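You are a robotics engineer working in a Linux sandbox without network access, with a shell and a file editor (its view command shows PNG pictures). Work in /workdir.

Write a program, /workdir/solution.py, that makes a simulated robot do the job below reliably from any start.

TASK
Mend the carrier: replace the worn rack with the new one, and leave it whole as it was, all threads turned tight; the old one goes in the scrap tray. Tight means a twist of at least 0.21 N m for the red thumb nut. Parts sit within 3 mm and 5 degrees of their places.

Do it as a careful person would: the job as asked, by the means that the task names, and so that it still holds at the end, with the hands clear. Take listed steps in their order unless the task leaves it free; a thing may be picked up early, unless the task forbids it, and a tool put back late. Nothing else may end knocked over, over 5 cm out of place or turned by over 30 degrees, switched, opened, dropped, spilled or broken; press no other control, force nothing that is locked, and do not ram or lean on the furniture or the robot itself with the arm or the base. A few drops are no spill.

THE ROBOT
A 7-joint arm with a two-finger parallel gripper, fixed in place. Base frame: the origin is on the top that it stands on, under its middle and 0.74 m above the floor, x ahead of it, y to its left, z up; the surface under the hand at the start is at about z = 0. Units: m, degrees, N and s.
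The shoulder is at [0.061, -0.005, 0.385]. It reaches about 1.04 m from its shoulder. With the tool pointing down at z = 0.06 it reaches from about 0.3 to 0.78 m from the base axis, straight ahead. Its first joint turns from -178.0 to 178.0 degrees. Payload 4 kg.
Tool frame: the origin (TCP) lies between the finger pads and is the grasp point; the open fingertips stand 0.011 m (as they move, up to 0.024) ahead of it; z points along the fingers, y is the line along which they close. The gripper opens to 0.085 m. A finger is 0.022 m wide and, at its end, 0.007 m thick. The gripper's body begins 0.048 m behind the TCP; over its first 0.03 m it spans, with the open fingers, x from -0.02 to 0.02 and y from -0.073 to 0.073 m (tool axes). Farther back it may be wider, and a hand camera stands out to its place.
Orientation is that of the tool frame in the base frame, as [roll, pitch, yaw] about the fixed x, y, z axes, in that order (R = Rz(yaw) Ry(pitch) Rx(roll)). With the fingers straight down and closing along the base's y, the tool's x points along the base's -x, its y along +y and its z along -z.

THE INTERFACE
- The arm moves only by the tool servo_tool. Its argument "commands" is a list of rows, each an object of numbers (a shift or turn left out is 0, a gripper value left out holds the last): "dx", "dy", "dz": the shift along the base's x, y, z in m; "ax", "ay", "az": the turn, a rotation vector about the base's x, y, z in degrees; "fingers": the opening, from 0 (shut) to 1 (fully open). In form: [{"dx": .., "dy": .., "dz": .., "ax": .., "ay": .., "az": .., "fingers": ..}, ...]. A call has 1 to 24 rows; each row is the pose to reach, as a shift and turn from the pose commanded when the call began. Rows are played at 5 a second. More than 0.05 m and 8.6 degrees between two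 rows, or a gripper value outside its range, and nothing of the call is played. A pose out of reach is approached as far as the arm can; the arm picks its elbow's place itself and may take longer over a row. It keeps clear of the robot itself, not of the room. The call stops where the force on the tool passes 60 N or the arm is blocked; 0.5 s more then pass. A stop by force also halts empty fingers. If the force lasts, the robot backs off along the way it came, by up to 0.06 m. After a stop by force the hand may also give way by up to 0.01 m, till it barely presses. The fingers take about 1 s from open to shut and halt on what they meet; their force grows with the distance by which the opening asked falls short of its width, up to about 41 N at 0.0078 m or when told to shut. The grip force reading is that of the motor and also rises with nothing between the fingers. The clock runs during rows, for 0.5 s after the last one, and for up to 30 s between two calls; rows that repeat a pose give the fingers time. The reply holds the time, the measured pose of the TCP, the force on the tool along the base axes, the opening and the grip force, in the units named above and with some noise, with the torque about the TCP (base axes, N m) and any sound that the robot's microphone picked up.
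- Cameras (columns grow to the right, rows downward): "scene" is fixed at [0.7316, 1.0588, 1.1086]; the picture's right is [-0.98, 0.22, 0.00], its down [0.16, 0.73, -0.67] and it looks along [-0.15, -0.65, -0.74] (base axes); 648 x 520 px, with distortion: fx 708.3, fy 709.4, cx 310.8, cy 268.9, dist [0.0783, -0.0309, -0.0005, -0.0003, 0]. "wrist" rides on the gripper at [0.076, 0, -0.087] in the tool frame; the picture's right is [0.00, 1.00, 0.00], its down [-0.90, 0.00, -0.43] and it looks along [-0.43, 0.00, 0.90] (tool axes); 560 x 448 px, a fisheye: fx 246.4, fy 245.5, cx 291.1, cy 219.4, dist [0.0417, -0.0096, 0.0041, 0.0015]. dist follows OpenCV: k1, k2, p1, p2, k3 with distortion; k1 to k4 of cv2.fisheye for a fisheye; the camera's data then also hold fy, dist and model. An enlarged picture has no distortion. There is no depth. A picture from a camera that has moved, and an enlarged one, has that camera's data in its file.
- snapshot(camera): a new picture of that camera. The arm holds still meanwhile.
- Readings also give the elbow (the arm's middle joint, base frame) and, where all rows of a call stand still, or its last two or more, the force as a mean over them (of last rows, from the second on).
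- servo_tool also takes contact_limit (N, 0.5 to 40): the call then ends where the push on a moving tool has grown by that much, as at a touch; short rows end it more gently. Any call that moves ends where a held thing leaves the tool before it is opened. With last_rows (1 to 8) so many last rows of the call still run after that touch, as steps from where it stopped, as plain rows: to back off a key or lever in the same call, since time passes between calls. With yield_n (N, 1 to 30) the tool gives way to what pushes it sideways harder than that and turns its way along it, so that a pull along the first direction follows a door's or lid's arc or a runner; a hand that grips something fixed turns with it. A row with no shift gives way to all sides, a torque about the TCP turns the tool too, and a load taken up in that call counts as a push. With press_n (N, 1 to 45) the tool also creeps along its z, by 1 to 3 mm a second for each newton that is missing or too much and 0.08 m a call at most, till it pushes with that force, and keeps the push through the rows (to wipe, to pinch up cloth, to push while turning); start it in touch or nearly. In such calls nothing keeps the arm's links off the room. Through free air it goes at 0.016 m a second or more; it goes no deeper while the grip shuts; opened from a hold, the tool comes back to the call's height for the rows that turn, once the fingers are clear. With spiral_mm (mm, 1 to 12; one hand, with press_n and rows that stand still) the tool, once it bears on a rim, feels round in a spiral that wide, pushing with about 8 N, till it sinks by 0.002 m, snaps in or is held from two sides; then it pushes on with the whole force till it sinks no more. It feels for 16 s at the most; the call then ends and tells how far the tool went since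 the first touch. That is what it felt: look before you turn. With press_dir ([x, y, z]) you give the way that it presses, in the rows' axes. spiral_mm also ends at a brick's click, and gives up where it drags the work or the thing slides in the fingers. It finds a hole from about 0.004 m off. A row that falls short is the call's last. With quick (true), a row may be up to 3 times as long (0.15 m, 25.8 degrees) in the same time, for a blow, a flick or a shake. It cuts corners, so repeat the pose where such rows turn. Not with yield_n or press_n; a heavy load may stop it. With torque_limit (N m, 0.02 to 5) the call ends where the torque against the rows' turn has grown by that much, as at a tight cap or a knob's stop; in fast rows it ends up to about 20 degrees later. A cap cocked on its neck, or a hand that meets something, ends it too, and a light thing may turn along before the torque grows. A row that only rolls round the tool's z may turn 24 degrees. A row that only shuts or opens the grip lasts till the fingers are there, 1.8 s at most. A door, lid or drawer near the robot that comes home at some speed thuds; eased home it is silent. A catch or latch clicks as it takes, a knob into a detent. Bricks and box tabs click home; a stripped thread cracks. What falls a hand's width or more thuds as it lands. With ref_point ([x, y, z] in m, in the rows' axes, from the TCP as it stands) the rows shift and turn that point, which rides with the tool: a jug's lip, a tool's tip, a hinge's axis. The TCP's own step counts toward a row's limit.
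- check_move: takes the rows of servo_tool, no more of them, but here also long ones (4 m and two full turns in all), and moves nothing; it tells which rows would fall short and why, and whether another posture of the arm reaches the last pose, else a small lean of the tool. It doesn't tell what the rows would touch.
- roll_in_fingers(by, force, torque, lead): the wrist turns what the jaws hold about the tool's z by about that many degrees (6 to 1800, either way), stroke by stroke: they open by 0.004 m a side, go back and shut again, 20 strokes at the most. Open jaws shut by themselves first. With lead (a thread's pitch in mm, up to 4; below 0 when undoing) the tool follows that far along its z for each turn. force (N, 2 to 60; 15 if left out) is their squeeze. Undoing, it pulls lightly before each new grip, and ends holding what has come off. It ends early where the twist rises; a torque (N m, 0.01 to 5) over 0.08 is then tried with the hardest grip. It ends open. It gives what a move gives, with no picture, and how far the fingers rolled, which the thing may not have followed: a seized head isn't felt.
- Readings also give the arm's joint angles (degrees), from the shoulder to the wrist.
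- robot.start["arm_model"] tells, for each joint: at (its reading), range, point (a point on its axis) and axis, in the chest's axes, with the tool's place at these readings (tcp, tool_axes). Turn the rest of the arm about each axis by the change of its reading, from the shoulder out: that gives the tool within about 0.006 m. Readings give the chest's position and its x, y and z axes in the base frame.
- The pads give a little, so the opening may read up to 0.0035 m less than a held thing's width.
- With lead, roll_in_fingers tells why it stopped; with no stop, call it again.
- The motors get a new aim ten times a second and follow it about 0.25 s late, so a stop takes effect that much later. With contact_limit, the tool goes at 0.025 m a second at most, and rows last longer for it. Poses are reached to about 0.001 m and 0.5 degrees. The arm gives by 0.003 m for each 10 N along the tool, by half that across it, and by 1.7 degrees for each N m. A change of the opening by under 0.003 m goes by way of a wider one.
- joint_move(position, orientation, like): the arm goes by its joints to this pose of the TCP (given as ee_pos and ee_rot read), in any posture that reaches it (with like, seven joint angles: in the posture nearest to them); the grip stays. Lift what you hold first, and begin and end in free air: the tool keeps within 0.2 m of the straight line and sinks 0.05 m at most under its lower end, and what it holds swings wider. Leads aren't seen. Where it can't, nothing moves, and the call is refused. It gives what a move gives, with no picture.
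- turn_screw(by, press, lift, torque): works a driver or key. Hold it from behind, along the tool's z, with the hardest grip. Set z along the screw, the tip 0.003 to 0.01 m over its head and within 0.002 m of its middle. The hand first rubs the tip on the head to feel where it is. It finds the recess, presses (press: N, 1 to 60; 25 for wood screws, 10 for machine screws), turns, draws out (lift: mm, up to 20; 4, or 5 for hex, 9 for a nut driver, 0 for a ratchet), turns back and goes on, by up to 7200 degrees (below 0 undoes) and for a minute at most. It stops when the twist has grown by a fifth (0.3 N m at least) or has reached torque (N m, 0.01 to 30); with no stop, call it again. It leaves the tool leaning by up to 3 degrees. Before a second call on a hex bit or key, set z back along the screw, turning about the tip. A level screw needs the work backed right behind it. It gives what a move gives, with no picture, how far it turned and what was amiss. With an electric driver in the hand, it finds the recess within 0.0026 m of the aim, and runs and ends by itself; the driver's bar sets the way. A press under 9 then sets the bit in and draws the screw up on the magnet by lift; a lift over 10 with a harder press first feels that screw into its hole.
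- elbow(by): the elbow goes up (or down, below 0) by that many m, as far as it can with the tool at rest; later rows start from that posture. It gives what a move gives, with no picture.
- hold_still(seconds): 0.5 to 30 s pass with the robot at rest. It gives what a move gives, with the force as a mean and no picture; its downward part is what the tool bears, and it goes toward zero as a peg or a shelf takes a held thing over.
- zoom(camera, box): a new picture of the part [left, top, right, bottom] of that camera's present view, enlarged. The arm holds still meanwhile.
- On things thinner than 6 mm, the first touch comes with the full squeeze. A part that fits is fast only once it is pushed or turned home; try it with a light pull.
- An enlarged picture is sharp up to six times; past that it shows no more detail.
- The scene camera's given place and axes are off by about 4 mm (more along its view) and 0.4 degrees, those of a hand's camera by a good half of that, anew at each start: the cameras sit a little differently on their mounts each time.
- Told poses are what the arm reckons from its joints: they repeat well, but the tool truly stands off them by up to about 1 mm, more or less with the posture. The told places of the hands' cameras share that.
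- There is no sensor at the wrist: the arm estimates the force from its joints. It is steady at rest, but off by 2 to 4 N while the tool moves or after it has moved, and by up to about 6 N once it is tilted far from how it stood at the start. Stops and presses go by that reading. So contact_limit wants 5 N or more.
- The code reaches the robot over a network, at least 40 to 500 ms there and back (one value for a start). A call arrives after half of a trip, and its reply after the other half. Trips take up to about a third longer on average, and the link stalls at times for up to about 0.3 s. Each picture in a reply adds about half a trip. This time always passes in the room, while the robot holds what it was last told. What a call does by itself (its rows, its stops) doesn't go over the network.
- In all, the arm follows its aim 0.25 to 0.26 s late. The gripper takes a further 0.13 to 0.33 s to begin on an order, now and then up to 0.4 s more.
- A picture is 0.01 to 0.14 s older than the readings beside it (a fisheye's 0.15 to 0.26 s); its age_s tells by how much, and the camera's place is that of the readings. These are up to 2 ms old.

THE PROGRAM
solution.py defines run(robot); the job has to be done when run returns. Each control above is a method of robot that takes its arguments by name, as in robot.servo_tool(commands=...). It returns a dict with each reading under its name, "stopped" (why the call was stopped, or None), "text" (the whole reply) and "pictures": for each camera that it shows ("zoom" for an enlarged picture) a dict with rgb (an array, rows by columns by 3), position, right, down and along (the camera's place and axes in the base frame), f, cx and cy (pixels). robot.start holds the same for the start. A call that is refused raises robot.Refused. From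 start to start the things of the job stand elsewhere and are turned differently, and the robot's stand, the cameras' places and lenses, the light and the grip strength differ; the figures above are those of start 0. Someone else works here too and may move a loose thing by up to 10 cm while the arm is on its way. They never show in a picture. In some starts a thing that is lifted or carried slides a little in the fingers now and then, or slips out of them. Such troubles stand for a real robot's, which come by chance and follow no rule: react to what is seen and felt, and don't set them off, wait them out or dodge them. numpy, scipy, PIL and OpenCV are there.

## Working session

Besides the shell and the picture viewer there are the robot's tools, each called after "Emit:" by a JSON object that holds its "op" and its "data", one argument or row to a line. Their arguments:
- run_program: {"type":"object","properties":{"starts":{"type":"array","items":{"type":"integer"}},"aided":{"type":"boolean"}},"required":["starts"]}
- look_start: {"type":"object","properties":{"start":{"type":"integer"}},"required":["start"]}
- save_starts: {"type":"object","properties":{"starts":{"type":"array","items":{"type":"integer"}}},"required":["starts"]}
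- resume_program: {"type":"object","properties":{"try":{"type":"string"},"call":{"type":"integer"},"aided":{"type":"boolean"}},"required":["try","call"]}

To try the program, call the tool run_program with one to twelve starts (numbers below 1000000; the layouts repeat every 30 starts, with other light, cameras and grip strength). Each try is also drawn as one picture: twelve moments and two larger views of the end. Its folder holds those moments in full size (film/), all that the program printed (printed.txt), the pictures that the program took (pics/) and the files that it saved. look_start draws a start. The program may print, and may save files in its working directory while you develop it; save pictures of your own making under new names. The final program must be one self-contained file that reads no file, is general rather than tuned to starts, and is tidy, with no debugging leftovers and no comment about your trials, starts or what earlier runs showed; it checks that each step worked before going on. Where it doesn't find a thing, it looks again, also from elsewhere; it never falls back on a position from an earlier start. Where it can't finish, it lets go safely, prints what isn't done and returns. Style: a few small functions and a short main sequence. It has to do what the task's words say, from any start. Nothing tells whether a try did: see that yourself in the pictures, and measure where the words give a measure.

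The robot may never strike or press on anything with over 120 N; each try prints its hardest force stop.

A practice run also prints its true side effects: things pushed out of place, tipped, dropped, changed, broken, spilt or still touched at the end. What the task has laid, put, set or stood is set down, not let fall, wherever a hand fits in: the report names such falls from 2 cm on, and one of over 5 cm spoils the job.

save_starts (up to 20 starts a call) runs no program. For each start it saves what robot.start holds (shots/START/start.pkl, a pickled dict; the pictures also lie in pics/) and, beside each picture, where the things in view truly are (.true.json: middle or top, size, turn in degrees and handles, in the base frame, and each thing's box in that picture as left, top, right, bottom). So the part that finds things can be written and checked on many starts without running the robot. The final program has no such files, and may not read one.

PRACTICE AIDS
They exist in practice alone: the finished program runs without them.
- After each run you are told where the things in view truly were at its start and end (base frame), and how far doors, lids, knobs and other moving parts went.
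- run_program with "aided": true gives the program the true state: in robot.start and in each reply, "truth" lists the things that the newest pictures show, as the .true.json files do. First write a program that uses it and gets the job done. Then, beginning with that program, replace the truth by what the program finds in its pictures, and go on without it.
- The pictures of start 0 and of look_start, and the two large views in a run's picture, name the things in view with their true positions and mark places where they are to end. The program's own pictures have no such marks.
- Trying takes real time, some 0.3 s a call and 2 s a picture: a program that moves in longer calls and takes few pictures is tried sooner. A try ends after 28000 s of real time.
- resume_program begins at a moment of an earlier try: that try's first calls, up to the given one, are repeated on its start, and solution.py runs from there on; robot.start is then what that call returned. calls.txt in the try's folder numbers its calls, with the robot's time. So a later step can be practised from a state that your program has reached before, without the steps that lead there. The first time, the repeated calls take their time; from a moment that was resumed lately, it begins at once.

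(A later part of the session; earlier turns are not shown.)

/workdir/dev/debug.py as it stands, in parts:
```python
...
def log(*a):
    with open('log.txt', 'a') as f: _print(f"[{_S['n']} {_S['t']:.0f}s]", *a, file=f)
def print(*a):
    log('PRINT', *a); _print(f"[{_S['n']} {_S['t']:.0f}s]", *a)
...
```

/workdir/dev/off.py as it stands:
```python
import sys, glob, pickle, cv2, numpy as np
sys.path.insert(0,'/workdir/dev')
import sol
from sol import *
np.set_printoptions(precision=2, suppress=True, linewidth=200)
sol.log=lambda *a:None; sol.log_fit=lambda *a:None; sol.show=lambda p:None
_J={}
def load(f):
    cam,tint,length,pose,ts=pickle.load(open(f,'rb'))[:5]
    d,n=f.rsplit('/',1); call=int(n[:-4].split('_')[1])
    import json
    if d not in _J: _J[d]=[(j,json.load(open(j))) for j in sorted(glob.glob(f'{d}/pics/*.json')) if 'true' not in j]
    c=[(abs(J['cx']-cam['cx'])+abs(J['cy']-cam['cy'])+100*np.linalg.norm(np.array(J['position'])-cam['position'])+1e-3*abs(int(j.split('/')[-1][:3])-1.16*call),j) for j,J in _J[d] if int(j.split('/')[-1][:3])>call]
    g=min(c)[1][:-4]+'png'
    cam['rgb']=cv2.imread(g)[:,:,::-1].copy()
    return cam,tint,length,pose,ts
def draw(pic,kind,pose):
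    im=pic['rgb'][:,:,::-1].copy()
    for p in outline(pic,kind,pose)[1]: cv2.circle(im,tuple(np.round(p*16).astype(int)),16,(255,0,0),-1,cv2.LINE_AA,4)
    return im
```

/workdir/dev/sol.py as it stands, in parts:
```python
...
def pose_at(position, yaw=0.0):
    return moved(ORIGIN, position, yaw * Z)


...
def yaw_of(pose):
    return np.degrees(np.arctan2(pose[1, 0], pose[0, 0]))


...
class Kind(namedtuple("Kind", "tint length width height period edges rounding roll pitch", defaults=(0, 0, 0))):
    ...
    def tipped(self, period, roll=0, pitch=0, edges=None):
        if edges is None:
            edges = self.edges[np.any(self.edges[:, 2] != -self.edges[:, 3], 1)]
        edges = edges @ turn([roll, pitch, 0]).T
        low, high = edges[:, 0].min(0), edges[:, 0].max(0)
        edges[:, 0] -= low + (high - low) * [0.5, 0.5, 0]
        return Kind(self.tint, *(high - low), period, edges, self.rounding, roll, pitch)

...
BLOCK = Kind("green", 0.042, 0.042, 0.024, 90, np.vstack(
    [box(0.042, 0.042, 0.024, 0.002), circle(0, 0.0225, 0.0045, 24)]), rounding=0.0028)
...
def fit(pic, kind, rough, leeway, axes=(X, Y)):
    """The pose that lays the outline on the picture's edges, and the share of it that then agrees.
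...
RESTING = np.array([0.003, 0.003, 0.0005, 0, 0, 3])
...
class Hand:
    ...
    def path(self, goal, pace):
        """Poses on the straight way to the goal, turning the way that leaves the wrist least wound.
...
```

```bash
cd /workdir && python3 - <<'EOF'
import glob,re,numpy as np,json
for f in sorted(glob.glob('runs/01[0-8]_start*/log.txt')):
    P=[np.array(list(map(float,m))) for m in re.findall(r'located the scrap tray 0 0 \(([-\d.]+),([-\d.]+)',open(f).read())]
    if len(P)>1:
        d=max(np.linalg.norm(a-b) for a,b in zip(P,P[1:]))
        if d>12: print(f,round(d))
# leaflet relative to the carrier
R=[]
for d in sorted(glob.glob('shots/*')):
    T={}
    for j in glob.glob(d+'/**/*.true.json',recursive=True):
        J=json.load(open(j)); J=J if isinstance(J,list) else J.get('things',J)
        for t in J: T[t['name']]=t
    if 'leaflet' in T and 'worn rack' in T:
        w,l=T['worn rack'],T['leaflet']; a=np.radians(w['yaw']%180); v=np.array(l['centre'][:2])-w['centre'][:2]
        R.append([v@[np.cos(a),np.sin(a)],v@[-np.sin(a),np.cos(a)],*l['size'],(l['yaw']-w['yaw']+90)%180-90])
np.set_printoptions(precision=3,suppress=True); print(np.array(R))
EOF
```

```text
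runs/016_start27/log.txt 29
runs/017_start17/log.txt 18
[[ -0.093  -0.32    0.42    0.193   0.265  -4.   ]
 [  0.05   -0.301   0.42    0.193   0.265   2.   ]
 [ -0.07   -0.31    0.42    0.193   0.265  -2.   ]
 [ -0.06   -0.36    0.42    0.193   0.265   2.   ]
 [  0.019  -0.35    0.42    0.193   0.265   8.   ]
 [ -0.059  -0.309   0.42    0.193   0.265   2.   ]
 [ -0.071   0.335   0.42    0.193   0.265  -3.   ]
 [  0.064  -0.351   0.42    0.193   0.265  -2.   ]
 [ -0.08   -0.35    0.42    0.193   0.265   5.   ]
 [ -0.079  -0.301   0.42    0.193   0.265  -2.   ]
 [ -0.011   0.329   0.42    0.193   0.265   4.   ]
 [ -0.093  -0.32    0.42    0.193   0.265  -4.   ]
 [ -0.018  -0.338   0.42    0.193   0.265 -11.   ]
 [  0.052  -0.357   0.42    0.193   0.265   5.   ]
 [  0.061   0.302   0.42    0.193   0.265  -3.   ]
 [  0.019  -0.327   0.42    0.193   0.265  10.   ]
 [ -0.018  -0.338   0.42    0.193   0.265 -11.   ]
 [  0.037  -0.313   0.42    0.193   0.265   3.   ]
 [  0.019  -0.327   0.42    0.193   0.265  10.   ]]
```

```bash
cd /workdir && cat > /tmp/t.py <<'EOF'
import sys; sys.path.insert(0,'/workdir/dev')
from off import *
ims=[]
for f in sorted(glob.glob('runs/018_start21/fit01[2-9]_*.pkl')+glob.glob('runs/018_start21/fit02[0-9]_*.pkl'))[::4]:
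    pic,tint,length,pose,ts=load(f)
    rough=pose_at([0.404,0.072,0],45)
    out=[]
    best=(0,None,None)
    for pitch in (45,):
        k=BLOCK.tipped(360,pitch=pitch)
        for yaw in (0,90,180,270):
            p,q=fit(pic,k,rough@pose_at(0,yaw),RESTING); out.append(round(q,2))
            if q>best[0]: best=(q,k,p)
    print(f,out,best[2][:3,3]*1000,yaw_of(best[2]),ts[0]['centre'] if ts else None)
    ims.append(draw(pic,best[1],best[2]))
cv2.imwrite('/tmp/m.png',np.hstack(ims[:3]))
EOF
python3 /tmp/t.py; rm -rf dev/__pycache__
```

```text
runs/018_start21/fit012_81.pkl [np.float64(0.28), np.float64(0.39), np.float64(0.2), np.float64(0.75)] [407.12  75.29   0.44] -45.198364446296814 [0.521, 0.246, 0.046]
runs/018_start21/fit016_85.pkl [np.float64(0.38), np.float64(0.39), np.float64(0.2), np.float64(0.8)] [406.89  75.33   0.32] -45.4668107788162 [0.521, 0.246, 0.046]
runs/018_start21/fit020_91.pkl [np.float64(0.22), np.float64(0.48), np.float64(0.36), np.float64(0.98)] [406.94  75.26   0.66] -45.22891099696295 [0.521, 0.246, 0.046]
runs/018_start21/fit024_95.pkl [np.float64(0.25), np.float64(0.48), np.float64(0.38), np.float64(1.0)] [406.78  75.13   0.43] -45.1597759301137 [0.521, 0.246, 0.046]
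runs/018_start21/fit028_103.pkl [np.float64(0.47), np.float64(0.44), np.float64(0.2), np.float64(1.0)] [406.97  76.33  -1.15] -44.97788288693807 [0.521, 0.246, 0.046]
```

```bash
cd /workdir && wc -l dev/sol.py && sed -n 1,420p dev/sol.py
```

```text
1115 dev/sol.py
"""Mend the rack carrier: nuts and blocks off, worn rack to the tray, new rack on, all back and tight.

Lengths are in m and angles in degrees. A pose is a 4 x 4 matrix in the base frame; that of a
part has its origin in the middle of its foot and its x along its length.
"""
from collections import namedtuple
from contextlib import suppress
from dataclasses import dataclass
from itertools import product

import cv2
import numpy as np
from scipy.optimize import least_squares
from scipy.spatial.transform import Rotation

# The robot
SHOULDER = np.array([0.06, 0.0, 0.385])
HAND_LENGTH, ARM_REACH, FULL_OPENING = 0.3095, 0.722, 0.085
PLATE = np.array([[-0.11, -0.14], [0.13, 0.22]])  # corners of its stand's plate, which overhangs the bench
GRIP_HEIGHT = 0.0275  # TCP over the foot of a gripped part: the fingertips stay clear of what it rests on
TOOTH_GRIP_HEIGHT = 0.049  # the same for a rack taken by the top of a tooth, over something that lies beside it
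CARRY_HEIGHT, LOOKOUT_HEIGHT = 0.115, 0.36
SLACK = 0.014  # how much wider than a part the fingers open for it

# The carrier
STUD_X, STUD_TOP, TOOTH_X = 0.1225, 0.071, 0.0335
RACK_SEAT, BLOCK_SEAT, NUT_SEAT, THREAD_END, TRAY_FLOOR = 0.022, 0.034, 0.058, 0.0657, 0.004
PITCH, STROKE, TIGHT = 0.00125, 280, 0.42
ATTEMPTS = 8
NUDGES = [(0, 0, 0), (0.0013, 0, 0), (-0.0013, 0, 0), (0, 0.0013, 0), (0, -0.0013, 0), (0, 0, 0.5), (0, 0, -0.5)]

X, Y, Z = np.eye(3)
ORIGIN = np.eye(4)


class Mishap(Exception):
    """A step went wrong and is worth trying anew."""


# ---------------------------------------------------------------- geometry

def turn(vector):
    return Rotation.from_rotvec(vector, degrees=True).as_matrix()


def turn_of(matrix):
    return Rotation.from_matrix(matrix[:3, :3]).as_rotvec(degrees=True)


def moved(pose, shift, rotation=(0, 0, 0)):
    """The pose shifted, and turned about its own origin, along the outer axes."""
    out = pose.copy()
    out[:3, :3], out[:3, 3] = turn(rotation) @ pose[:3, :3], pose[:3, 3] + shift
    return out


def pose_at(position, yaw=0.0):
    return moved(ORIGIN, position, yaw * Z)


def at_height(pose, z):
    return moved(pose, (z - pose[2, 3]) * Z)


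def placed(pose, points):
    return points @ pose[:3, :3].T + pose[:3, 3]


def yaw_of(pose):
    return np.degrees(np.arctan2(pose[1, 0], pose[0, 0]))


def bearing(pose):
    return np.degrees(np.arctan2(pose[1, 3], pose[0, 3] - SHOULDER[0]))


def radius(pose):
    return np.linalg.norm(pose[:2, 3] - SHOULDER[:2])


def apart(a, b):
    return np.linalg.norm(a[:2, 3] - b[:2, 3])


def wrapped(angle, period=360):
    return (angle + period / 2) % period - period / 2


def facing(pose, yaw, period):
    """Of the poses that a symmetric part cannot tell apart, the one whose yaw is nearest to this."""
    spin = yaw + wrapped(yaw_of(pose) - yaw, period) - yaw_of(pose)
    return pose @ pose_at(0, spin)


def hand_over(pose, height=GRIP_HEIGHT, offset=0.0, pitch=0.0):
    """The hand pointing down at a part, its camera on the part's +x side; a pitch lifts the camera."""
    return pose @ moved(ORIGIN, [offset, 0, height], 180 * X) @ moved(ORIGIN, 0, pitch * Y)


def tilt_of(tool):
    """The least turn that takes fingers that point down to where these point."""
    return np.degrees(np.cross(-Z, tool[:3, 2])) / np.sinc(np.arccos(min(-tool[2, 2], 1)) / np.pi)


def plumb(tool):
    return moved(tool, 0, -tilt_of(tool))


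def lean_needed(tool):
    """How much further the hand has to lean outward to get there."""
    fingers = turn(-np.outer(np.arange(41), turn(bearing(tool) * Z) @ Y)) @ tool[:3, 2]
    return np.count_nonzero(np.linalg.norm(tool[:3, 3] - HAND_LENGTH * fingers - SHOULDER, axis=1) > ARM_REACH)


def leaning(tool, lean=None):
    """The hand leant outward: by so much, or as far as it must."""
    return moved(tool, 0, -(lean or lean_needed(tool)) * turn(bearing(tool) * Z) @ Y)


def aloft(angle, distance, yaw):
    """The hand pointing down from over everything on the bench."""
    return hand_over(pose_at(SHOULDER * X + np.clip(distance, 0.43, 0.6) * turn(angle * Z) @ X, yaw), LOOKOUT_HEIGHT)


def off_plate(points):
    return np.min(np.linalg.norm(points[:, :2] - np.clip(points[:, :2], *PLATE), axis=1))


def in_reach(pose):
    return off_plate(pose[None, :3, 3]) > 0.02 and -70 < bearing(pose) < 135 and lean_needed(hand_over(pose)) < 36


# ---------------------------------------------------------------- shapes
# An edge sample is four vectors: its point, its direction, and the normals of the two faces that
# meet there. It shows as an outline where just one of the two faces the camera.

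def prism(profile, width, step):
    """Edges of a profile in x and z, listed clockwise, drawn out along y."""
    corners = np.array([[x, 0, z] for x, z in profile], float)
    runs = np.roll(corners, -1, 0) - corners
    lengths = np.linalg.norm(runs, axis=1)
    runs /= lengths[:, None]
    faces, edges = np.cross(runs, Y), []
    for i, corner in enumerate(corners):
        for s in np.arange(step, lengths[i] - step / 2, step):
            edges += [[corner + s * runs[i] + side * width / 2, runs[i], faces[i], side] for side in (Y, -Y)]
        if faces[i - 1] @ runs[i] < 0:
            across = np.arange(step, width - step / 2, step) - width / 2
            edges += [[corner + y * Y, Y, faces[i - 1], faces[i]] for y in across]
    return np.array(edges)


def box(length, width, height, step):
    return prism([(-length / 2, 0), (-length / 2, height), (length / 2, height), (length / 2, 0)], width, step)


def spokes(count):
    return turn(np.outer(np.linspace(0, 360, count, endpoint=False), Z)) @ X


def circle(x, z, size, count):
    """A level circle that always shows."""
    return np.array([[[x, 0, z] + size * spoke, np.cross(Z, spoke), Z, -Z] for spoke in spokes(count)])


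def disc(size, foot, top):
    edges = prism(size * spokes(24)[::-1, :2], top - foot, 0.0012) @ turn(90 * X).T
    edges[:, 0] += (foot + top) / 2 * Z
    return edges


def rack_edges():
    half = [(22, 36), (45, 36), (67, 14), (89, 36), (100.5, 36), (100.5, 12), (144, 12), (144, 0)]
    profile = np.array([(-x, z) for x, z in half[::-1]] + [(0, 14)] + half) / 1000
    return np.vstack([prism(profile, 0.034, 0.003)] + [circle(x, 0.012, 0.0044, 24) for x in (-STUD_X, STUD_X)])


class Kind(namedtuple("Kind", "tint length width height period edges rounding roll pitch", defaults=(0, 0, 0))):
    """A part's colour and shape as it lies: on its foot, or tipped about its x or y."""

    @property
    def long(self):
        return self.length > 0.1

    def tipped(self, period, roll=0, pitch=0, edges=None):
        if edges is None:
            edges = self.edges[np.any(self.edges[:, 2] != -self.edges[:, 3], 1)]
        edges = edges @ turn([roll, pitch, 0]).T
        low, high = edges[:, 0].min(0), edges[:, 0].max(0)
        edges[:, 0] -= low + (high - low) * [0.5, 0.5, 0]
        return Kind(self.tint, *(high - low), period, edges, self.rounding, roll, pitch)

    def bulk(self, pose):
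        """Points that fill it."""
        sizes = np.array([self.length, self.width, self.height])
        grid = np.meshgrid(*(np.linspace(0, size, int(size / 0.007) + 2) for size in sizes))
        return placed(pose, np.stack(grid, -1).reshape(-1, 3) - sizes * [0.5, 0.5, 0])

    def gap(self, pose, points):
        """How near the points come to the box round it; below 0 if one is inside."""
        half = np.array([self.length, self.width, self.height]) / 2
        beyond = np.abs((points - pose[:3, 3]) @ pose[:3, :3] - half * Z) - half
        return np.min(np.linalg.norm(np.maximum(beyond, 0), axis=1) + np.minimum(beyond.max(1), 0))


NUT = Kind("red", 0.03, 0.03, 0.016, 1, np.vstack(
    [circle(0, 0.016, 0.01505, 60), circle(0, 0.0162, 0.00575, 36), circle(0, 0.0162, 0.0042, 24)]))
BLOCK = Kind("green", 0.042, 0.042, 0.024, 90, np.vstack(
    [box(0.042, 0.042, 0.024, 0.002), circle(0, 0.0225, 0.0045, 24)]), rounding=0.0028)
NEW_RACK = Kind("white", 0.288, 0.034, 0.036, 180, rack_edges())
WORN_RACK = NEW_RACK._replace(tint="yellow")
TRAY = Kind("red", 0.35, 0.11, 0.035, 180, box(0.35, 0.11, 0.035, 0.01))
BASE = Kind("white", 0.31, 0.05, RACK_SEAT, 180, None)
STUD = Kind("white", 0.008, 0.008, STUD_TOP, 1, None)


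def ways_to_lie(kind):
    """How a thing may have come to rest, the likeliest first: as what, how high, and with what turns to try."""
    level = [(0, 0, 0)]
    if kind is TRAY:
        return [(kind, 0, level)]
    if kind.long:
        kinds = [kind] + [kind.tipped(180, roll) for roll in (90, -90, 180)]
        rests = [(0, 0), (RACK_SEAT, 0), (0.018, 7), (0.036, 14), (0.047, 10), (0.065, 0)]
        return [(lying, z, {(0, slope, 0), (0, -slope, 0)}) for (z, slope), lying in product(rests, kinds)]
    if kind is NUT:
        knurl, all_round = disc(0.015, 0.006, 0.016), [(0, 0, yaw) for yaw in range(0, 360, 20)]
        underside = [circle(0, 0.006, 0.015, 60), circle(0, 0, 0.009, 48), circle(0, 0, 0.0042, 24)]
        kinds = [(kind, level), (kind.tipped(360, pitch=47, edges=np.vstack([knurl, kind.edges])), all_round),
                 (kind.tipped(360, pitch=90, edges=np.vstack([knurl, disc(0.009, 0, 0.006)])), all_round),
                 (kind.tipped(1, pitch=180, edges=np.vstack([knurl, *underside])), level)]
    else:
        kinds = [(kind, level), (kind.tipped(180, 90), level)]
    return [(lying, z, turns) for z, (lying, turns) in product((0, BLOCK_SEAT, NUT_SEAT, THREAD_END), kinds)]


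def hull(opening):
    """Points on the outside of the hand, in the tool frame."""
    fingers = [(0.011, opening / 2 + 0.007, 0.02), (0.011, opening / 2 + 0.012, 0), (0.02, opening / 2 + 0.03, -0.025)]
    body = [(0.02, 0.073, -0.048), (0.055, 0.065, -0.085)] + [(0.055, 0.055, z) for z in (-0.11, -0.135, -0.16, -0.19)]
    points = [(a * x, b * y, z) for (x, y, z), a, b in product(fingers, (-1, 0, 1), (-1, 1))]
    points += [(x * spoke[0], y * spoke[1], z) for (x, y, z), spoke in product(body, spokes(16))]
    return np.array(points + [(0.1, y, -0.075) for y in (-0.025, 0, 0.025)])


@dataclass(eq=False)
class Thing:
    name: str
    upright: Kind
    pose: np.ndarray = None
    seat: np.ndarray = None  # its place on the carrier
    snag: np.ndarray = None  # where it lay when the fingers could not get down round it

    def __post_init__(self):
        self.kind = self.upright

    def on_carrier(self):
        return self.pose is not None and self.pose[2, 3] > 0.01

    def on_stud(self):
        return self.on_carrier() and apart(self.pose, self.seat) < 0.004


# ---------------------------------------------------------------- pictures

def project(pic, points):
    axes = np.array([pic["right"], pic["down"], pic["along"]])
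    x, y, z = np.moveaxis((points - pic["position"]) @ axes.T, -1, 0)
    d = pic.get("dist")
    if pic.get("model") == "fisheye":
        r = np.hypot(x, y) + 1e-12
        t = np.minimum(np.arctan2(r, z), 1.5)
        k = t * (1 + d[0] * t**2 + d[1] * t**4 + d[2] * t**6 + d[3] * t**8) / r
        x, y = x * k, y * k
    else:
        x, y = x / np.maximum(z, 1e-3), y / np.maximum(z, 1e-3)
        if d is not None:
            r = np.minimum(x * x + y * y, 1.0)
            k = 1 + d[0] * r + d[1] * r**2 + d[4] * r**3
            x, y = (x * k + 2 * d[2] * x * y + d[3] * (r + 2 * x * x),
                    y * k + 2 * d[3] * x * y + d[2] * (r + 2 * y * y))
    return np.stack([pic["cx"] + pic["f"] * x, pic["cy"] + pic.get("fy", pic["f"]) * y], -1)


def pixels_per_metre(pic, points):
    return pic["f"] / np.linalg.norm(points - pic["position"], axis=-1)


def sample(image, pixels):
    pixels = np.clip(pixels, -9, 9999).astype(np.float32)
    return cv2.remap(image, pixels[..., 0], pixels[..., 1], cv2.INTER_LINEAR)


def tinted(pic, tint, known=()):
    """How much of a colour each pixel has, from 0 to 1, but for those on known things of that colour."""
    rgb = cv2.GaussianBlur(pic["rgb"].astype(np.float32), (0, 0), 0.7) + 8
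    level = rgb.mean(2)
    grey = (np.ptp(rgb, axis=2) < 0.3 * level) & (level > 55) & (level < 200)
    cast = np.median(rgb[grey] / level[grey, None], 0) if grey.any() else 1.0
    r, g, b = np.moveaxis(rgb / cast**0.8, -1, 0)
    share = {"red": (r - np.maximum(g, b)) / r * 5 - 0.6,
             "green": (g - np.maximum(r, b)) / g * 8 - 0.3,
             "yellow": np.minimum((g - b) / g * 5 - 0.5, 1.5 - np.abs(r / g - 1.12) * 5),
             "white": np.log(rgb.min(2) / 263) * 1.3 + 1}[tint]
    share = np.clip(share, 0, 1).astype(np.float32)
    for points in (kind.bulk(pose) for kind, pose in known if kind.tint == tint):
        for (u, v), scale in zip(project(pic, points), pixels_per_metre(pic, points)):
            cv2.circle(share, (round(u), round(v)), int(0.006 * scale) + 3, 0, -1)
    return share


def spot(pic, share, kind, around, span):
    """The rough pose of the best patch of a kind's size near a pose, or None."""
    cell = max(span / 150, 0.002)
    middle = int(span / cell)
    steps = np.arange(-middle, middle + 1) * cell
    x, y = np.meshgrid(steps, steps)
    plan = sample(share, project(pic, around[:3, 3] + np.dstack([x, y, 0 * x + 0.6 * kind.height])))
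    nearness = 1 - 0.3 * np.hypot(x, y) / span
    length, width, band = kind.length / cell, kind.width / cell, 0.008 / cell + 1
    gap = band + 0.1 * width
    best, found = 0.2, None
    for yaw in range(0, min(kind.period, 180), 2):
        turned = cv2.warpAffine(plan, cv2.getRotationMatrix2D((middle, middle), yaw, 1), plan.shape)
        inside, sides, ends = (cv2.blur(turned, (int(a) | 1, int(b) | 1))
                               for a, b in ((length, width), (length, band), (band, width)))
        beside = ([np.roll(sides, way * round(width / 2 + gap), 0) for way in (-1, 1)]
                  + [np.roll(ends, way * round(length / 2 + gap), 1) for way in (-1, 1)])
        score = (inside - 0.7 * np.max(beside, 0) - 0.3 * np.mean(beside, 0)) * nearness
        row, column = np.unravel_index(np.argmax(score), score.shape)
        if score[row, column] > best:
            best = score[row, column]
            found = pose_at(around[:3, 3] + turn(yaw * Z) @ [steps[column], steps[row], 0], yaw)
    log('spot', kind.tint, kind.roll, kind.pitch, round(float(best), 2), show(found))  # DEBUG
    return found


def outline(pic, kind, pose):
    """The edge samples that show: their points on the part, their pixels and their normals there."""
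    points, runs, first, second = np.moveaxis(kind.edges, 1, 0)
    view = placed(np.linalg.inv(pose), np.array(pic["position"])) - points
    out = np.cross(runs, view)
    out *= np.sign(np.sum(out * (first + second), 1, keepdims=True)) / np.linalg.norm(out, axis=1, keepdims=True)
    points = points + kind.rounding * (out - first - second)
    pixels = project(pic, placed(pose, points))
    shows = np.sum(view * first, 1) * np.sum(view * second, 1) < 0
    shows &= np.all((pixels > 4) & (pixels < np.array(pic["rgb"].shape[1::-1]) - 5), 1)
    runs = project(pic, placed(pose, points + 1e-4 * runs)) - pixels
    normals = runs[:, ::-1] * [1, -1] / (np.linalg.norm(runs, axis=1, keepdims=True) + 1e-12)
    return points[shows], pixels[shows], normals[shows]


def contrast(pic, pixels, normals, blur):
    image = cv2.GaussianBlur(pic["rgb"].astype(np.float32), (0, 0), blur)
    return np.linalg.norm(sample(image, pixels + blur * normals) - sample(image, pixels - blur * normals), axis=-1)


def slide(pic, kind, pose, axes, reach=0.009):
    """The pose shifted along two axes to where its outline lies best on the picture's edges."""
    points, _, normals = outline(pic, kind, pose)
    if len(points) < 20:
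        return pose
    shifts = np.array(list(product(np.linspace(-reach, reach, 31), repeat=2))) @ np.array(axes)
    pixels = project(pic, placed(pose, points) + shifts[:, None])
    edge = contrast(pic, pixels, normals, max(1.0, pixels_per_metre(pic, pose[:3, 3]) * reach / 20))
    return moved(pose, shifts[np.argmax(np.mean(edge / (edge + 30), 1))])


def edge_gaps(pic, pixels, normals, span):
    """How far along each normal the picture's edge lies, and how far that can be trusted."""
    offsets = np.linspace(-span, span, 41)
    edge = contrast(pic, pixels[:, None] + offsets[:, None] * normals[:, None], normals[:, None], 0.8)
    peak = offsets[np.argmax(edge * np.exp(-0.5 * (offsets / span) ** 2), 1)]
    edge *= np.abs(offsets - peak[:, None]) < 1.5
    mass = np.maximum(edge - 0.6 * edge.max(1, keepdims=True), 0) + 1e-9
    return mass @ offsets / mass.sum(1), np.clip((edge.max(1) - 8) / 20, 0, 1)


def fit(pic, kind, rough, leeway, axes=(X, Y)):
    """The pose that lays the outline on the picture's edges, and the share of it that then agrees.

    leeway is how far it may stray: three shifts and three turns along its own axes.
    """
    def trial(change):
        return guess @ moved(ORIGIN, *(change * leeway).reshape(2, 3))

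    def misses(change):
        return np.sum((project(pic, placed(trial(change), points)) - pixels) * normals, 1) - gaps

    guess = slide(pic, kind, rough, axes)
    change, scale = np.zeros(6), pixels_per_metre(pic, guess[:3, 3])
    for span in np.geomspace(max(scale * (0.001 + 0.015 * kind.length), 3), 2.5, 6):
        points, pixels, normals = outline(pic, kind, trial(change))
        if len(points) < 20:
            return guess, 0.0
        gaps, trust = edge_gaps(pic, pixels, normals, span)
        change = least_squares(lambda c: np.r_[misses(c) * trust, 0.3 * c], change, loss="cauchy", f_scale=span / 5).x
    agrees = (np.abs(misses(change)) < 0.7 + 0.00015 * scale) & (trust > 0.3)
    log_fit(pic, kind, trial(change), pixels, agrees, change * leeway)  # DEBUG
    return trial(change), np.mean(agrees)


RESTING = np.array([0.003, 0.003, 0.0005, 0, 0, 3])
PERCHED = np.array([0.003, 0.003, 0.003, 2, 2, 3])
ON_STUD = np.array([0.003, 0.003, 0.003, 0.1, 0.1, 0.1])
GRIPPED = np.array([0.003, 0.001, 0.003, 0.5, 3, 0.3])


# ---------------------------------------------------------------- the hand

class Hand:
    """The arm's moves in poses, and its camera."""

    def __init__(self, robot):
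        self.robot = robot
        self.take_in(robot.start)
        self.lens = self.carried(robot.start["pictures"]["wrist"], np.linalg.inv(self.pose))
        self.mount = ORIGIN  # how the camera sits off its told place, in the tool frame
        self.cruise = CARRY_HEIGHT
```

```bash
cd /workdir && sed -n 420,800p dev/sol.py
```

```text
    def take_in(self, reply):
        self.reply, self.joints, self.pose = reply, reply["joint angles"], pose_at(reply["ee_pos"])
        self.pose[:3, :3] = Rotation.from_euler("xyz", reply["ee_rot"], degrees=True).as_matrix()
        self.aim = self.pose

    def call(self, control, **arguments):
        try:
            self.take_in(getattr(self.robot, control)(**arguments))
        except self.robot.Refused as why:
            raise Mishap(f"{control} was refused: {why}") from why

    def play(self, poses, opening=None, row=0, **limits):
        """One call through these poses, with a new opening from some row on; returns whether it touched."""
        steps = [np.r_[pose[:3, 3] - self.aim[:3, 3], turn_of(pose[:3, :3] @ self.aim[:3, :3].T)] for pose in poses]
        rows = [dict(zip(("dx", "dy", "dz", "ax", "ay", "az"), step.tolist())) for step in steps]
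        if opening is not None:
            rows[row]["fingers"] = min(opening / FULL_OPENING, 1.0)
        self.call("servo_tool", commands=rows, **limits)
        stopped = self.reply["stopped"]
        if stopped and not (limits and "force" in stopped):
            raise Mishap(stopped)
        if "out of reach" not in self.reply["text"]:
            self.aim = at_height(poses[-1], self.pose[2, 3]) if stopped else poses[-1]
        elif np.abs(self.pose - poses[-1]).max(0) @ [0.1, 0, 0, 1] > 0.005:
            raise Mishap("a pose was out of reach")
        return bool(stopped)

    def heading(self):
        """How far the wrist has wound the camera anticlockwise from pointing outward."""
        wrist = self.joints[4] + self.joints[6]
        return wrist + wrapped(yaw_of(plumb(self.aim)) - bearing(self.aim) - wrist)

    def path(self, goal, pace):
        """Poses on the straight way to the goal, turning the way that leaves the wrist least wound.

        The hand's lean goes round with it while it holds something, so that this stays level.
        """
        start, shift = plumb(self.aim), (goal - self.aim)[:3, 3]
        spin = wrapped(yaw_of(plumb(goal)) - yaw_of(start))
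        if abs(self.heading() + spin + bearing(start) - bearing(goal)) > 185 and abs(spin) > 10:
            spin -= 360 * np.sign(self.heading() + spin)
        along = spin * Z * (self.reply["finger_force"] > 10)
        tilt, change = tilt_of(self.aim), turn(-along) @ tilt_of(goal) - tilt_of(self.aim)
        swing = abs(spin) * (1 + np.radians(np.linalg.norm(tilt) / 2)) + np.linalg.norm(change)
        count = int(max(np.linalg.norm(shift) / pace, swing / 8)) + 1
        return [moved(moved(start, shift * part, spin * part * Z), 0, turn(along * part) @ (tilt + change * part))
                for part in np.arange(1, count + 1) / count]

    def move(self, goal, pace=0.035, settle=0, opening=None):
        poses = self.path(goal, pace) + [goal] * settle
        for first in range(0, len(poses), 24):
            self.play(poses[first:first + 24], opening)

    def arrive(self, goal, opening=None):
        """A move through free air that makes up for any way the arm has given at earlier touches."""
        self.move(goal, settle=2, opening=opening)
        log('arrive', show(np.linalg.inv(goal) @ self.pose))  # DEBUG
        if np.linalg.norm(self.reply["ft_force"]) > 12:
            raise Mishap("the hand has met something")
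        if np.linalg.norm((self.pose - goal)[:3, 3]) > 0.0018 or np.linalg.norm(turn_of(goal.T @ self.pose)) > 0.8:
            self.aim = self.pose
            self.move(goal, settle=2)

    def rise(self, z=0.0, pace=0.035):
        if self.aim[2, 3] < max(z, self.cruise) - 0.004:
            self.move(leaning(at_height(self.aim, max(z, self.cruise))), pace)

    def survey(self, angle, distance=0.5):
        """Up, and round to a lookout in this direction."""
        self.rise()
        if self.aim[2, 3] < LOOKOUT_HEIGHT - 0.01:
            self.move(aloft(bearing(self.aim), radius(self.aim), yaw_of(self.aim)))
        halfway = (bearing(self.aim) + angle) / 2
        if abs(halfway - angle) > 35:
            self.move(aloft(halfway, distance, halfway))
        self.move(aloft(angle, distance, angle), settle=2)

    def travel(self, goal, opening=None):
        """Up, across and down to the goal."""
        self.rise()
        if self.aim[2, 3] > LOOKOUT_HEIGHT - 0.05:
            self.move(aloft(bearing(goal), radius(goal), yaw_of(goal)), opening=opening)
        if goal[2, 3] < self.cruise - 0.005:
            self.move(at_height(goal, self.cruise), opening=opening)
        self.arrive(goal, opening)

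    def hone(self, goal):
        """Ease down to the goal, and make up for what friction in the joints leaves of the way."""
        self.move(moved(goal, 0.002 * Z), pace=0.005, settle=2)
        log('hone', show(np.linalg.inv(goal) @ self.pose))  # DEBUG
        shift = (goal - self.pose)[:3, 3] * [1, 1, 0] - 0.002 * Z
        self.move(moved(self.aim, shift, wrapped(yaw_of(goal) - yaw_of(self.pose)) * Z), settle=2)

    def lower(self, z, force=6):
        """Down to this height or to the first touch; returns whether it touched."""
        if self.play(self.path(at_height(self.aim, z), 0.006)[:24], contact_limit=force):
            return True
        held_up = self.pose[2, 3] > self.aim[2, 3] + 0.003
        if held_up:
            self.move(at_height(self.aim, self.pose[2, 3]))
        return held_up

    def roll(self, heading):
        """Poses that turn the hand about its own axis to this heading."""
        angle = heading - self.heading()
        count = int(abs(angle) / 23.5) + 1
        return [moved(self.aim, 0, angle * (i + 1) / count * Z) for i in range(count)]

    def straighten(self):
        """Unwind the arm if its elbow has swung far aside or its wrist has turned over."""
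        if abs(self.joints[2]) > 70 or abs(self.joints[4]) > 90:
            with suppress(Mishap):
                self.rise(LOOKOUT_HEIGHT - 0.06)
            if self.pose[2, 3] < CARRY_HEIGHT + 0.03:
                raise Mishap("the arm is wound up and cannot rise")
            goal = aloft(bearing(self.aim), 0.5, bearing(self.aim))
            self.call("joint_move", position=goal[:3, 3].tolist(), orientation=[180, 0, yaw_of(goal)],
                      like=[bearing(goal), 30, 0, 80, 0, 70, 0])

    def grip(self, opening):
        self.play([self.aim], opening)

    def holds(self, kind):
        return abs(self.reply["opening"] - kind.width - 0.001) < 0.0055 and self.reply["finger_force"] > 10

    @staticmethod
    def carried(pic, pose):
        """The picture with its camera moved by this pose."""
        axes = {axis: pose[:3, :3] @ pic[axis] for axis in ("right", "down", "along")}
        return {**pic, **axes, "position": placed(pose, np.array(pic["position"]))}

    def look(self, kind=None, pose=None):
        """A picture from the hand; an enlarged one if it is of a small part."""
        if kind is None or kind.long:
            pic = self.robot.snapshot(camera="wrist")["pictures"]["wrist"]
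        else:
            lens = self.carried(self.lens, self.pose @ self.mount)
            size, centre = np.array(lens["rgb"].shape[1::-1]), placed(pose, 0.7 * kind.height * Z)
            half = size / size[1] * np.clip(pixels_per_metre(lens, centre) * (0.7 * kind.length + 0.007), 38, 150)
            middle = np.clip(project(lens, centre), half, size - half)
            pic = self.robot.zoom(camera="wrist", box=np.r_[middle - half, middle + half].tolist())["pictures"]["zoom"]
        return self.carried(pic, self.pose @ self.mount @ np.linalg.inv(self.pose))


# ---------------------------------------------------------------- finding things

class Job:
    """What is known of the bench."""

    def __init__(self, robot):
        self.robot, self.hand = robot, Hand(robot)
        self.carrier = None  # the rack's seat, x pointing away from the robot
        self.nuts = [Thing(f"the {end} nut", NUT) for end in ("near", "far")]
        self.blocks = [Thing(f"the {end} block", BLOCK) for end in ("near", "far")]
        self.worn, self.new = Thing("the worn rack", WORN_RACK), Thing("the new rack", NEW_RACK)
        self.tray = Thing("the scrap tray", TRAY)
        self.held = None  # pose of the gripped part in the tool frame

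    def others(self, thing):
        """Kind and pose of everything else whose place is known."""
        things = self.nuts + self.blocks + [self.worn, self.new, self.tray]
        known = [(t.kind, t.pose) for t in things if t is not thing and t.pose is not None]
        return known + [(BASE, at_height(self.carrier, 0))] + [(STUD, at_height(nut.seat, 0)) for nut in self.nuts]

    def room(self, thing, points):
        """How near the points come to anything but this thing."""
        return min(kind.gap(pose, points) for kind, pose in self.others(thing))


def wide_views(job):
    """Pictures of the bench, from ever new places."""
    for angle in (30, 65, 0, -30):
        yield job.robot.snapshot(camera="scene")["pictures"]["scene"]
        job.hand.survey(angle)
        yield job.hand.look()


def sight_nut(hand, guess):
    pose, agreement = fit(hand.look(NUT, guess), NUT, guess, ON_STUD)
    if agreement < 0.45:
        raise Mishap("no nut to be seen on the stud")
    return pose


def calibrate(hand, sights):
    """Work out how the camera sits from sightings of two nuts; returns where each sighting puts its nut."""
    def tops(unknown):
        mount = moved(ORIGIN, unknown[:3], unknown[3:6])
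        mount[:3, 3] += hand.lens["position"] - mount[:3, :3] @ hand.lens["position"]
        return mount, np.array([placed(tool @ mount, top) for _, tool, top in sights])

    def misses(unknown):
        out = [unknown[:3] / 0.003, unknown[3:6] / 0.3]
        for (index, tool, _), top in zip(sights, tops(unknown)[1]):
            miss = top - [*unknown[6 + 2 * index:8 + 2 * index], NUT_SEAT + NUT.height]
            ray = top - placed(tool, hand.lens["position"])
            out.append((miss - 0.7 * ray * (miss @ ray) / (ray @ ray)) / 0.00025)
        return np.concatenate(out)

    start = np.r_[np.zeros(6), tops(np.zeros(6))[1][:2, :2].ravel()]
    solution = least_squares(misses, start, x_scale=[0.001] * 3 + [0.1] * 3 + [0.001] * 4)
    log('mount', solution.x[:3] * 1000, solution.x[3:6], 'res', np.abs(solution.fun[6:]).max().round(1))  # DEBUG
    if np.abs(solution.fun[6:]).max() > 5:
        raise Mishap("the sightings of the nuts disagree")
    hand.mount, seen = tops(solution.x)
    return seen


def spot_nuts(hand, rough):
    """Rough poses of the two nuts on the carrier, seen from aside if glare hides their colour."""
    for side in (0, 0.07, -0.07):
        hand.travel(hand_over(rough @ pose_at(side * Y), 0.14, TOOTH_X), opening=FULL_OPENING)
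        pic = hand.look()
        red = tinted(pic, NUT.tint)
        nuts = [spot(pic, red, NUT, at_height(rough @ pose_at(x * X), NUT_SEAT), 0.06) for x in (-STUD_X, STUD_X)]
        if all(nut is not None for nut in nuts) and abs(apart(*nuts) - 2 * STUD_X) < 0.015:
            return nuts
    raise Mishap("the rack that was seen is not on the carrier")


def measure_carrier(job, rough):
    """Sight the two nuts from several poses, and set the places of all parts by them."""
    hand, sights = job.hand, []
    hand.mount = ORIGIN
    nuts = spot_nuts(hand, rough)
    hand.move(hand_over(rough, 0.14, TOOTH_X), settle=1)
    for index, spin in ((0, None), (1, None), (1, 0), (0, 0), (0, 100), (0, -100)):
        if spin is not None:
            hand.move(hand_over(pose_at(nuts[index][:3, 3], yaw_of(rough) + spin), 0.047), settle=3)
        seen = sight_nut(hand, nuts[index])
        sights.append((index, hand.pose, placed(np.linalg.inv(hand.pose) @ seen, NUT.height * Z)))
        nuts[index] = pose_at([*seen[:2, 3], NUT_SEAT])
    near, far, over_far, over_near = calibrate(hand, sights)[:4, :2]
    yaw = np.degrees(np.arctan2(*(far - near)[::-1]))
    job.carrier = job.worn.pose = job.worn.seat = job.new.seat = pose_at([*(near + far) / 2, RACK_SEAT], yaw)
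    for stud, nut, block, outward in zip((over_near, over_far), job.nuts, job.blocks, (-X, X)):
        nut.pose = nut.seat = pose_at([*stud, NUT_SEAT], yaw)
        block.pose = block.seat = pose_at([*stud, BLOCK_SEAT], yaw) @ pose_at(0.0007 * outward)  # clear of the rack's step


def find_carrier(job, rack):
    """Find the carrier by its worn rack."""
    job.hand.survey(28)
    for pic in wide_views(job):
        rough = spot(pic, tinted(pic, rack.kind.tint), rack.kind._replace(length=0.2), pose_at([0.42, 0.15, RACK_SEAT]), 0.65)
        if rough is not None and lean_needed(hand_over(rough)) == 0 and off_plate(rack.kind.bulk(rough)) > 0.03:
            try:
                return measure_carrier(job, facing(rough, bearing(rough), 180))
            except Mishap as why:
                print("Looking again:", why)
    raise Mishap("the carrier was not found")


def measure(job, thing, near):
    """How and where a thing lies near a pose, seen from where the hand is; None if it isn't there."""
    wide, best, found = job.hand.look(), 0.45 if thing.kind is TRAY else 0.55, None
    share = tinted(wide, thing.kind.tint, job.others(thing))
    for kind, level, turns in ways_to_lie(thing.upright):
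        rough = spot(wide, share, kind, at_height(near, level), 0.3)
        if rough is None or (level and not kind.long and apart(rough, job.carrier) > 0.17):
            continue
        rough = facing(rough, bearing(rough) if kind.long else yaw_of(job.carrier), kind.period)
        pic = wide if kind.long else job.hand.look(kind, rough)
        for attitude in turns:
            pose, agreement = fit(pic, kind, rough @ moved(ORIGIN, 0, attitude), PERCHED if level else RESTING)
            if agreement > best:
                best, found = agreement, (kind, pose if level else at_height(pose, 0))
        if best > (0.72 if kind.long else 0.82):
            break
    return found


def inspect(job, thing, pose, spin):
    """Measure a thing from close by, following it if it lies elsewhere; None if it isn't there."""
    for _ in range(3):
        if not in_reach(pose):
            return None
        below = pose_at([*pose[:2, 3], 0], yaw_of(pose))
        turned = facing(below, bearing(below), 180 if thing.kind.long else 90) @ pose_at(0, spin)
        view = hand_over(turned, 0.2, TOOTH_X) if thing.kind.long else hand_over(turned, CARRY_HEIGHT + pose[2, 3] / 2)
        job.hand.travel(leaning(view), opening=FULL_OPENING)
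        found = measure(job, thing, below)
        if found is None or apart(found[1], pose) < 0.03:
            return found
        pose = found[1]


def search(job, thing):
    """The places where a thing may lie: where it was last, then wherever it shows from high up."""
    if thing.pose is not None:
        yield thing.pose
    known = job.others(thing)
    for pic in wide_views(job):
        rough = spot(pic, tinted(pic, thing.kind.tint, known), thing.upright, pose_at([0.42, 0.15, 0]), 0.65)
        if rough is None:
            continue
        known.append((thing.upright, rough))
        if in_reach(rough):
            job.hand.survey(bearing(rough), radius(rough) - 0.03)
            found = measure(job, thing, rough)
            if found:
                yield found[1]


def locate(job, thing):
    """Measure how and where a loose thing lies now."""
    for rough in search(job, thing):
        found = inspect(job, thing, rough, 0) or inspect(job, thing, rough, 70)
        if found:
            thing.kind, thing.pose = found
            log('located', thing.name, thing.kind.roll, thing.kind.pitch, show(thing.pose))  # DEBUG
            return
    raise Mishap(f"{thing.name} was not found")


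def free_place(job, thing, hand_at):
    """The nearest place by the carrier with room for the thing and the hand, which hand_at puts there."""
    back = np.sign((np.linalg.inv(job.carrier) @ job.tray.pose)[1, 3])
    body, hand = thing.kind.bulk(ORIGIN)[::7], hull(thing.kind.width + SLACK)

    def cost(place):
        tool = hand_at(place)
        points = placed(tool @ job.held, body)
        wrist = radius(tool @ pose_at(-HAND_LENGTH * Z))
        lack = max(0.045 - job.room(thing, points), 0.028 - job.room(thing, placed(tool, hand)),
                   0.1 - off_plate(points), 0.3 - wrist, max(wrist, radius(tool)) - 0.65, 0)
        return apart(tool, job.hand.pose) + 20 * lack

    grid = product(np.arange(-0.26, 0.27, 0.02), back * np.arange(-0.25, 0.12, 0.02))
    return min((at_height(job.carrier @ pose_at([x, y, 0]), 0) for x, y in grid), key=cost)


# ---------------------------------------------------------------- handling

def note_hold(job, kind, pose):
    """Keep how the gripped part sits: the pads leave it free to slide and to pitch."""
    held = np.linalg.inv(job.hand.pose) @ pose
    pitch = np.arctan2(-held[0, 2], -held[2, 2])
    shows = abs(pitch) * kind.length > 0.0015
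    job.held = moved(hand_over(ORIGIN, 0), held[:3, 3], np.degrees(pitch) * shows * Y)
    job.hand.cruise = CARRY_HEIGHT + max(kind.bulk(job.held)[:, 2].max() - GRIP_HEIGHT, 0)


def check_hold(job, thing):
    """Measure how the thing sits in the fingers now."""
    hand = job.hand
    if not hand.holds(thing.kind):
        raise Mishap(f"{thing.name} is not in the fingers")
    guess = hand.pose @ job.held
    pose, agreement = fit(hand.look(thing.kind, guess), thing.kind, guess, GRIPPED, (hand.pose[:3, 0], Z))
    log('held', thing.name, show(np.linalg.inv(hand.pose) @ pose @ hand_over(ORIGIN, 0)), round(agreement, 2))  # DEBUG
    if agreement < 0.3:
        raise Mishap(f"{thing.name} cannot be made out in the fingers")
    note_hold(job, thing.kind, pose)


def grips(kind):
    """Poses of the hand on a part, the handiest first."""
    height = max(GRIP_HEIGHT, (kind.height + 0.005) * bool(kind.roll))
    if kind.long:
        heights = [height] if kind.roll else [height, TOOTH_GRIP_HEIGHT]
        return [hand_over(ORIGIN, z, offset) for z, offset in product(heights, (TOOTH_X, -TOOTH_X))]
    spins = sorted((spin for spin in range(-165, 181, 15) if spin % kind.period == 0), key=abs)
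    return [hand_over(pose_at(0, spin), height, pitch=pitch) for pitch, spin in product([-25] * (kind.pitch >= 90) + [0], spins)]


def best_grip(job, thing, pose, choices):
    """The hand's pose for the handiest grip that has room and needs little leaning, and the room that it has."""
    choices, hand, rated = choices or grips(thing.kind), hull(thing.kind.width + SLACK), []
    for rank, grip in enumerate(choices):
        tool = leaning(pose @ grip)
        axes = pose[:3, :3].T @ tool[:3, :3]
        keep_up = 0.035 * abs(axes[2, 1]) + 0.011 * abs(axes[2, 0]) - 0.024 * (1 + axes[2, 2])
        tool = moved(tool, keep_up * Z - 0.018 * pose[:3, :2] @ axes[:2, 2])
        room = job.room(thing, placed(tool, hand))
        flaws = 0.008 * rank / len(choices) + 0.1 * abs(tool[2, 1]) + 0.0004 * lean_needed(pose @ grip)
        rated.append((min(room, 0.01) - flaws, tool, room))
    return max(rated, key=lambda entry: entry[0])[1:]
```

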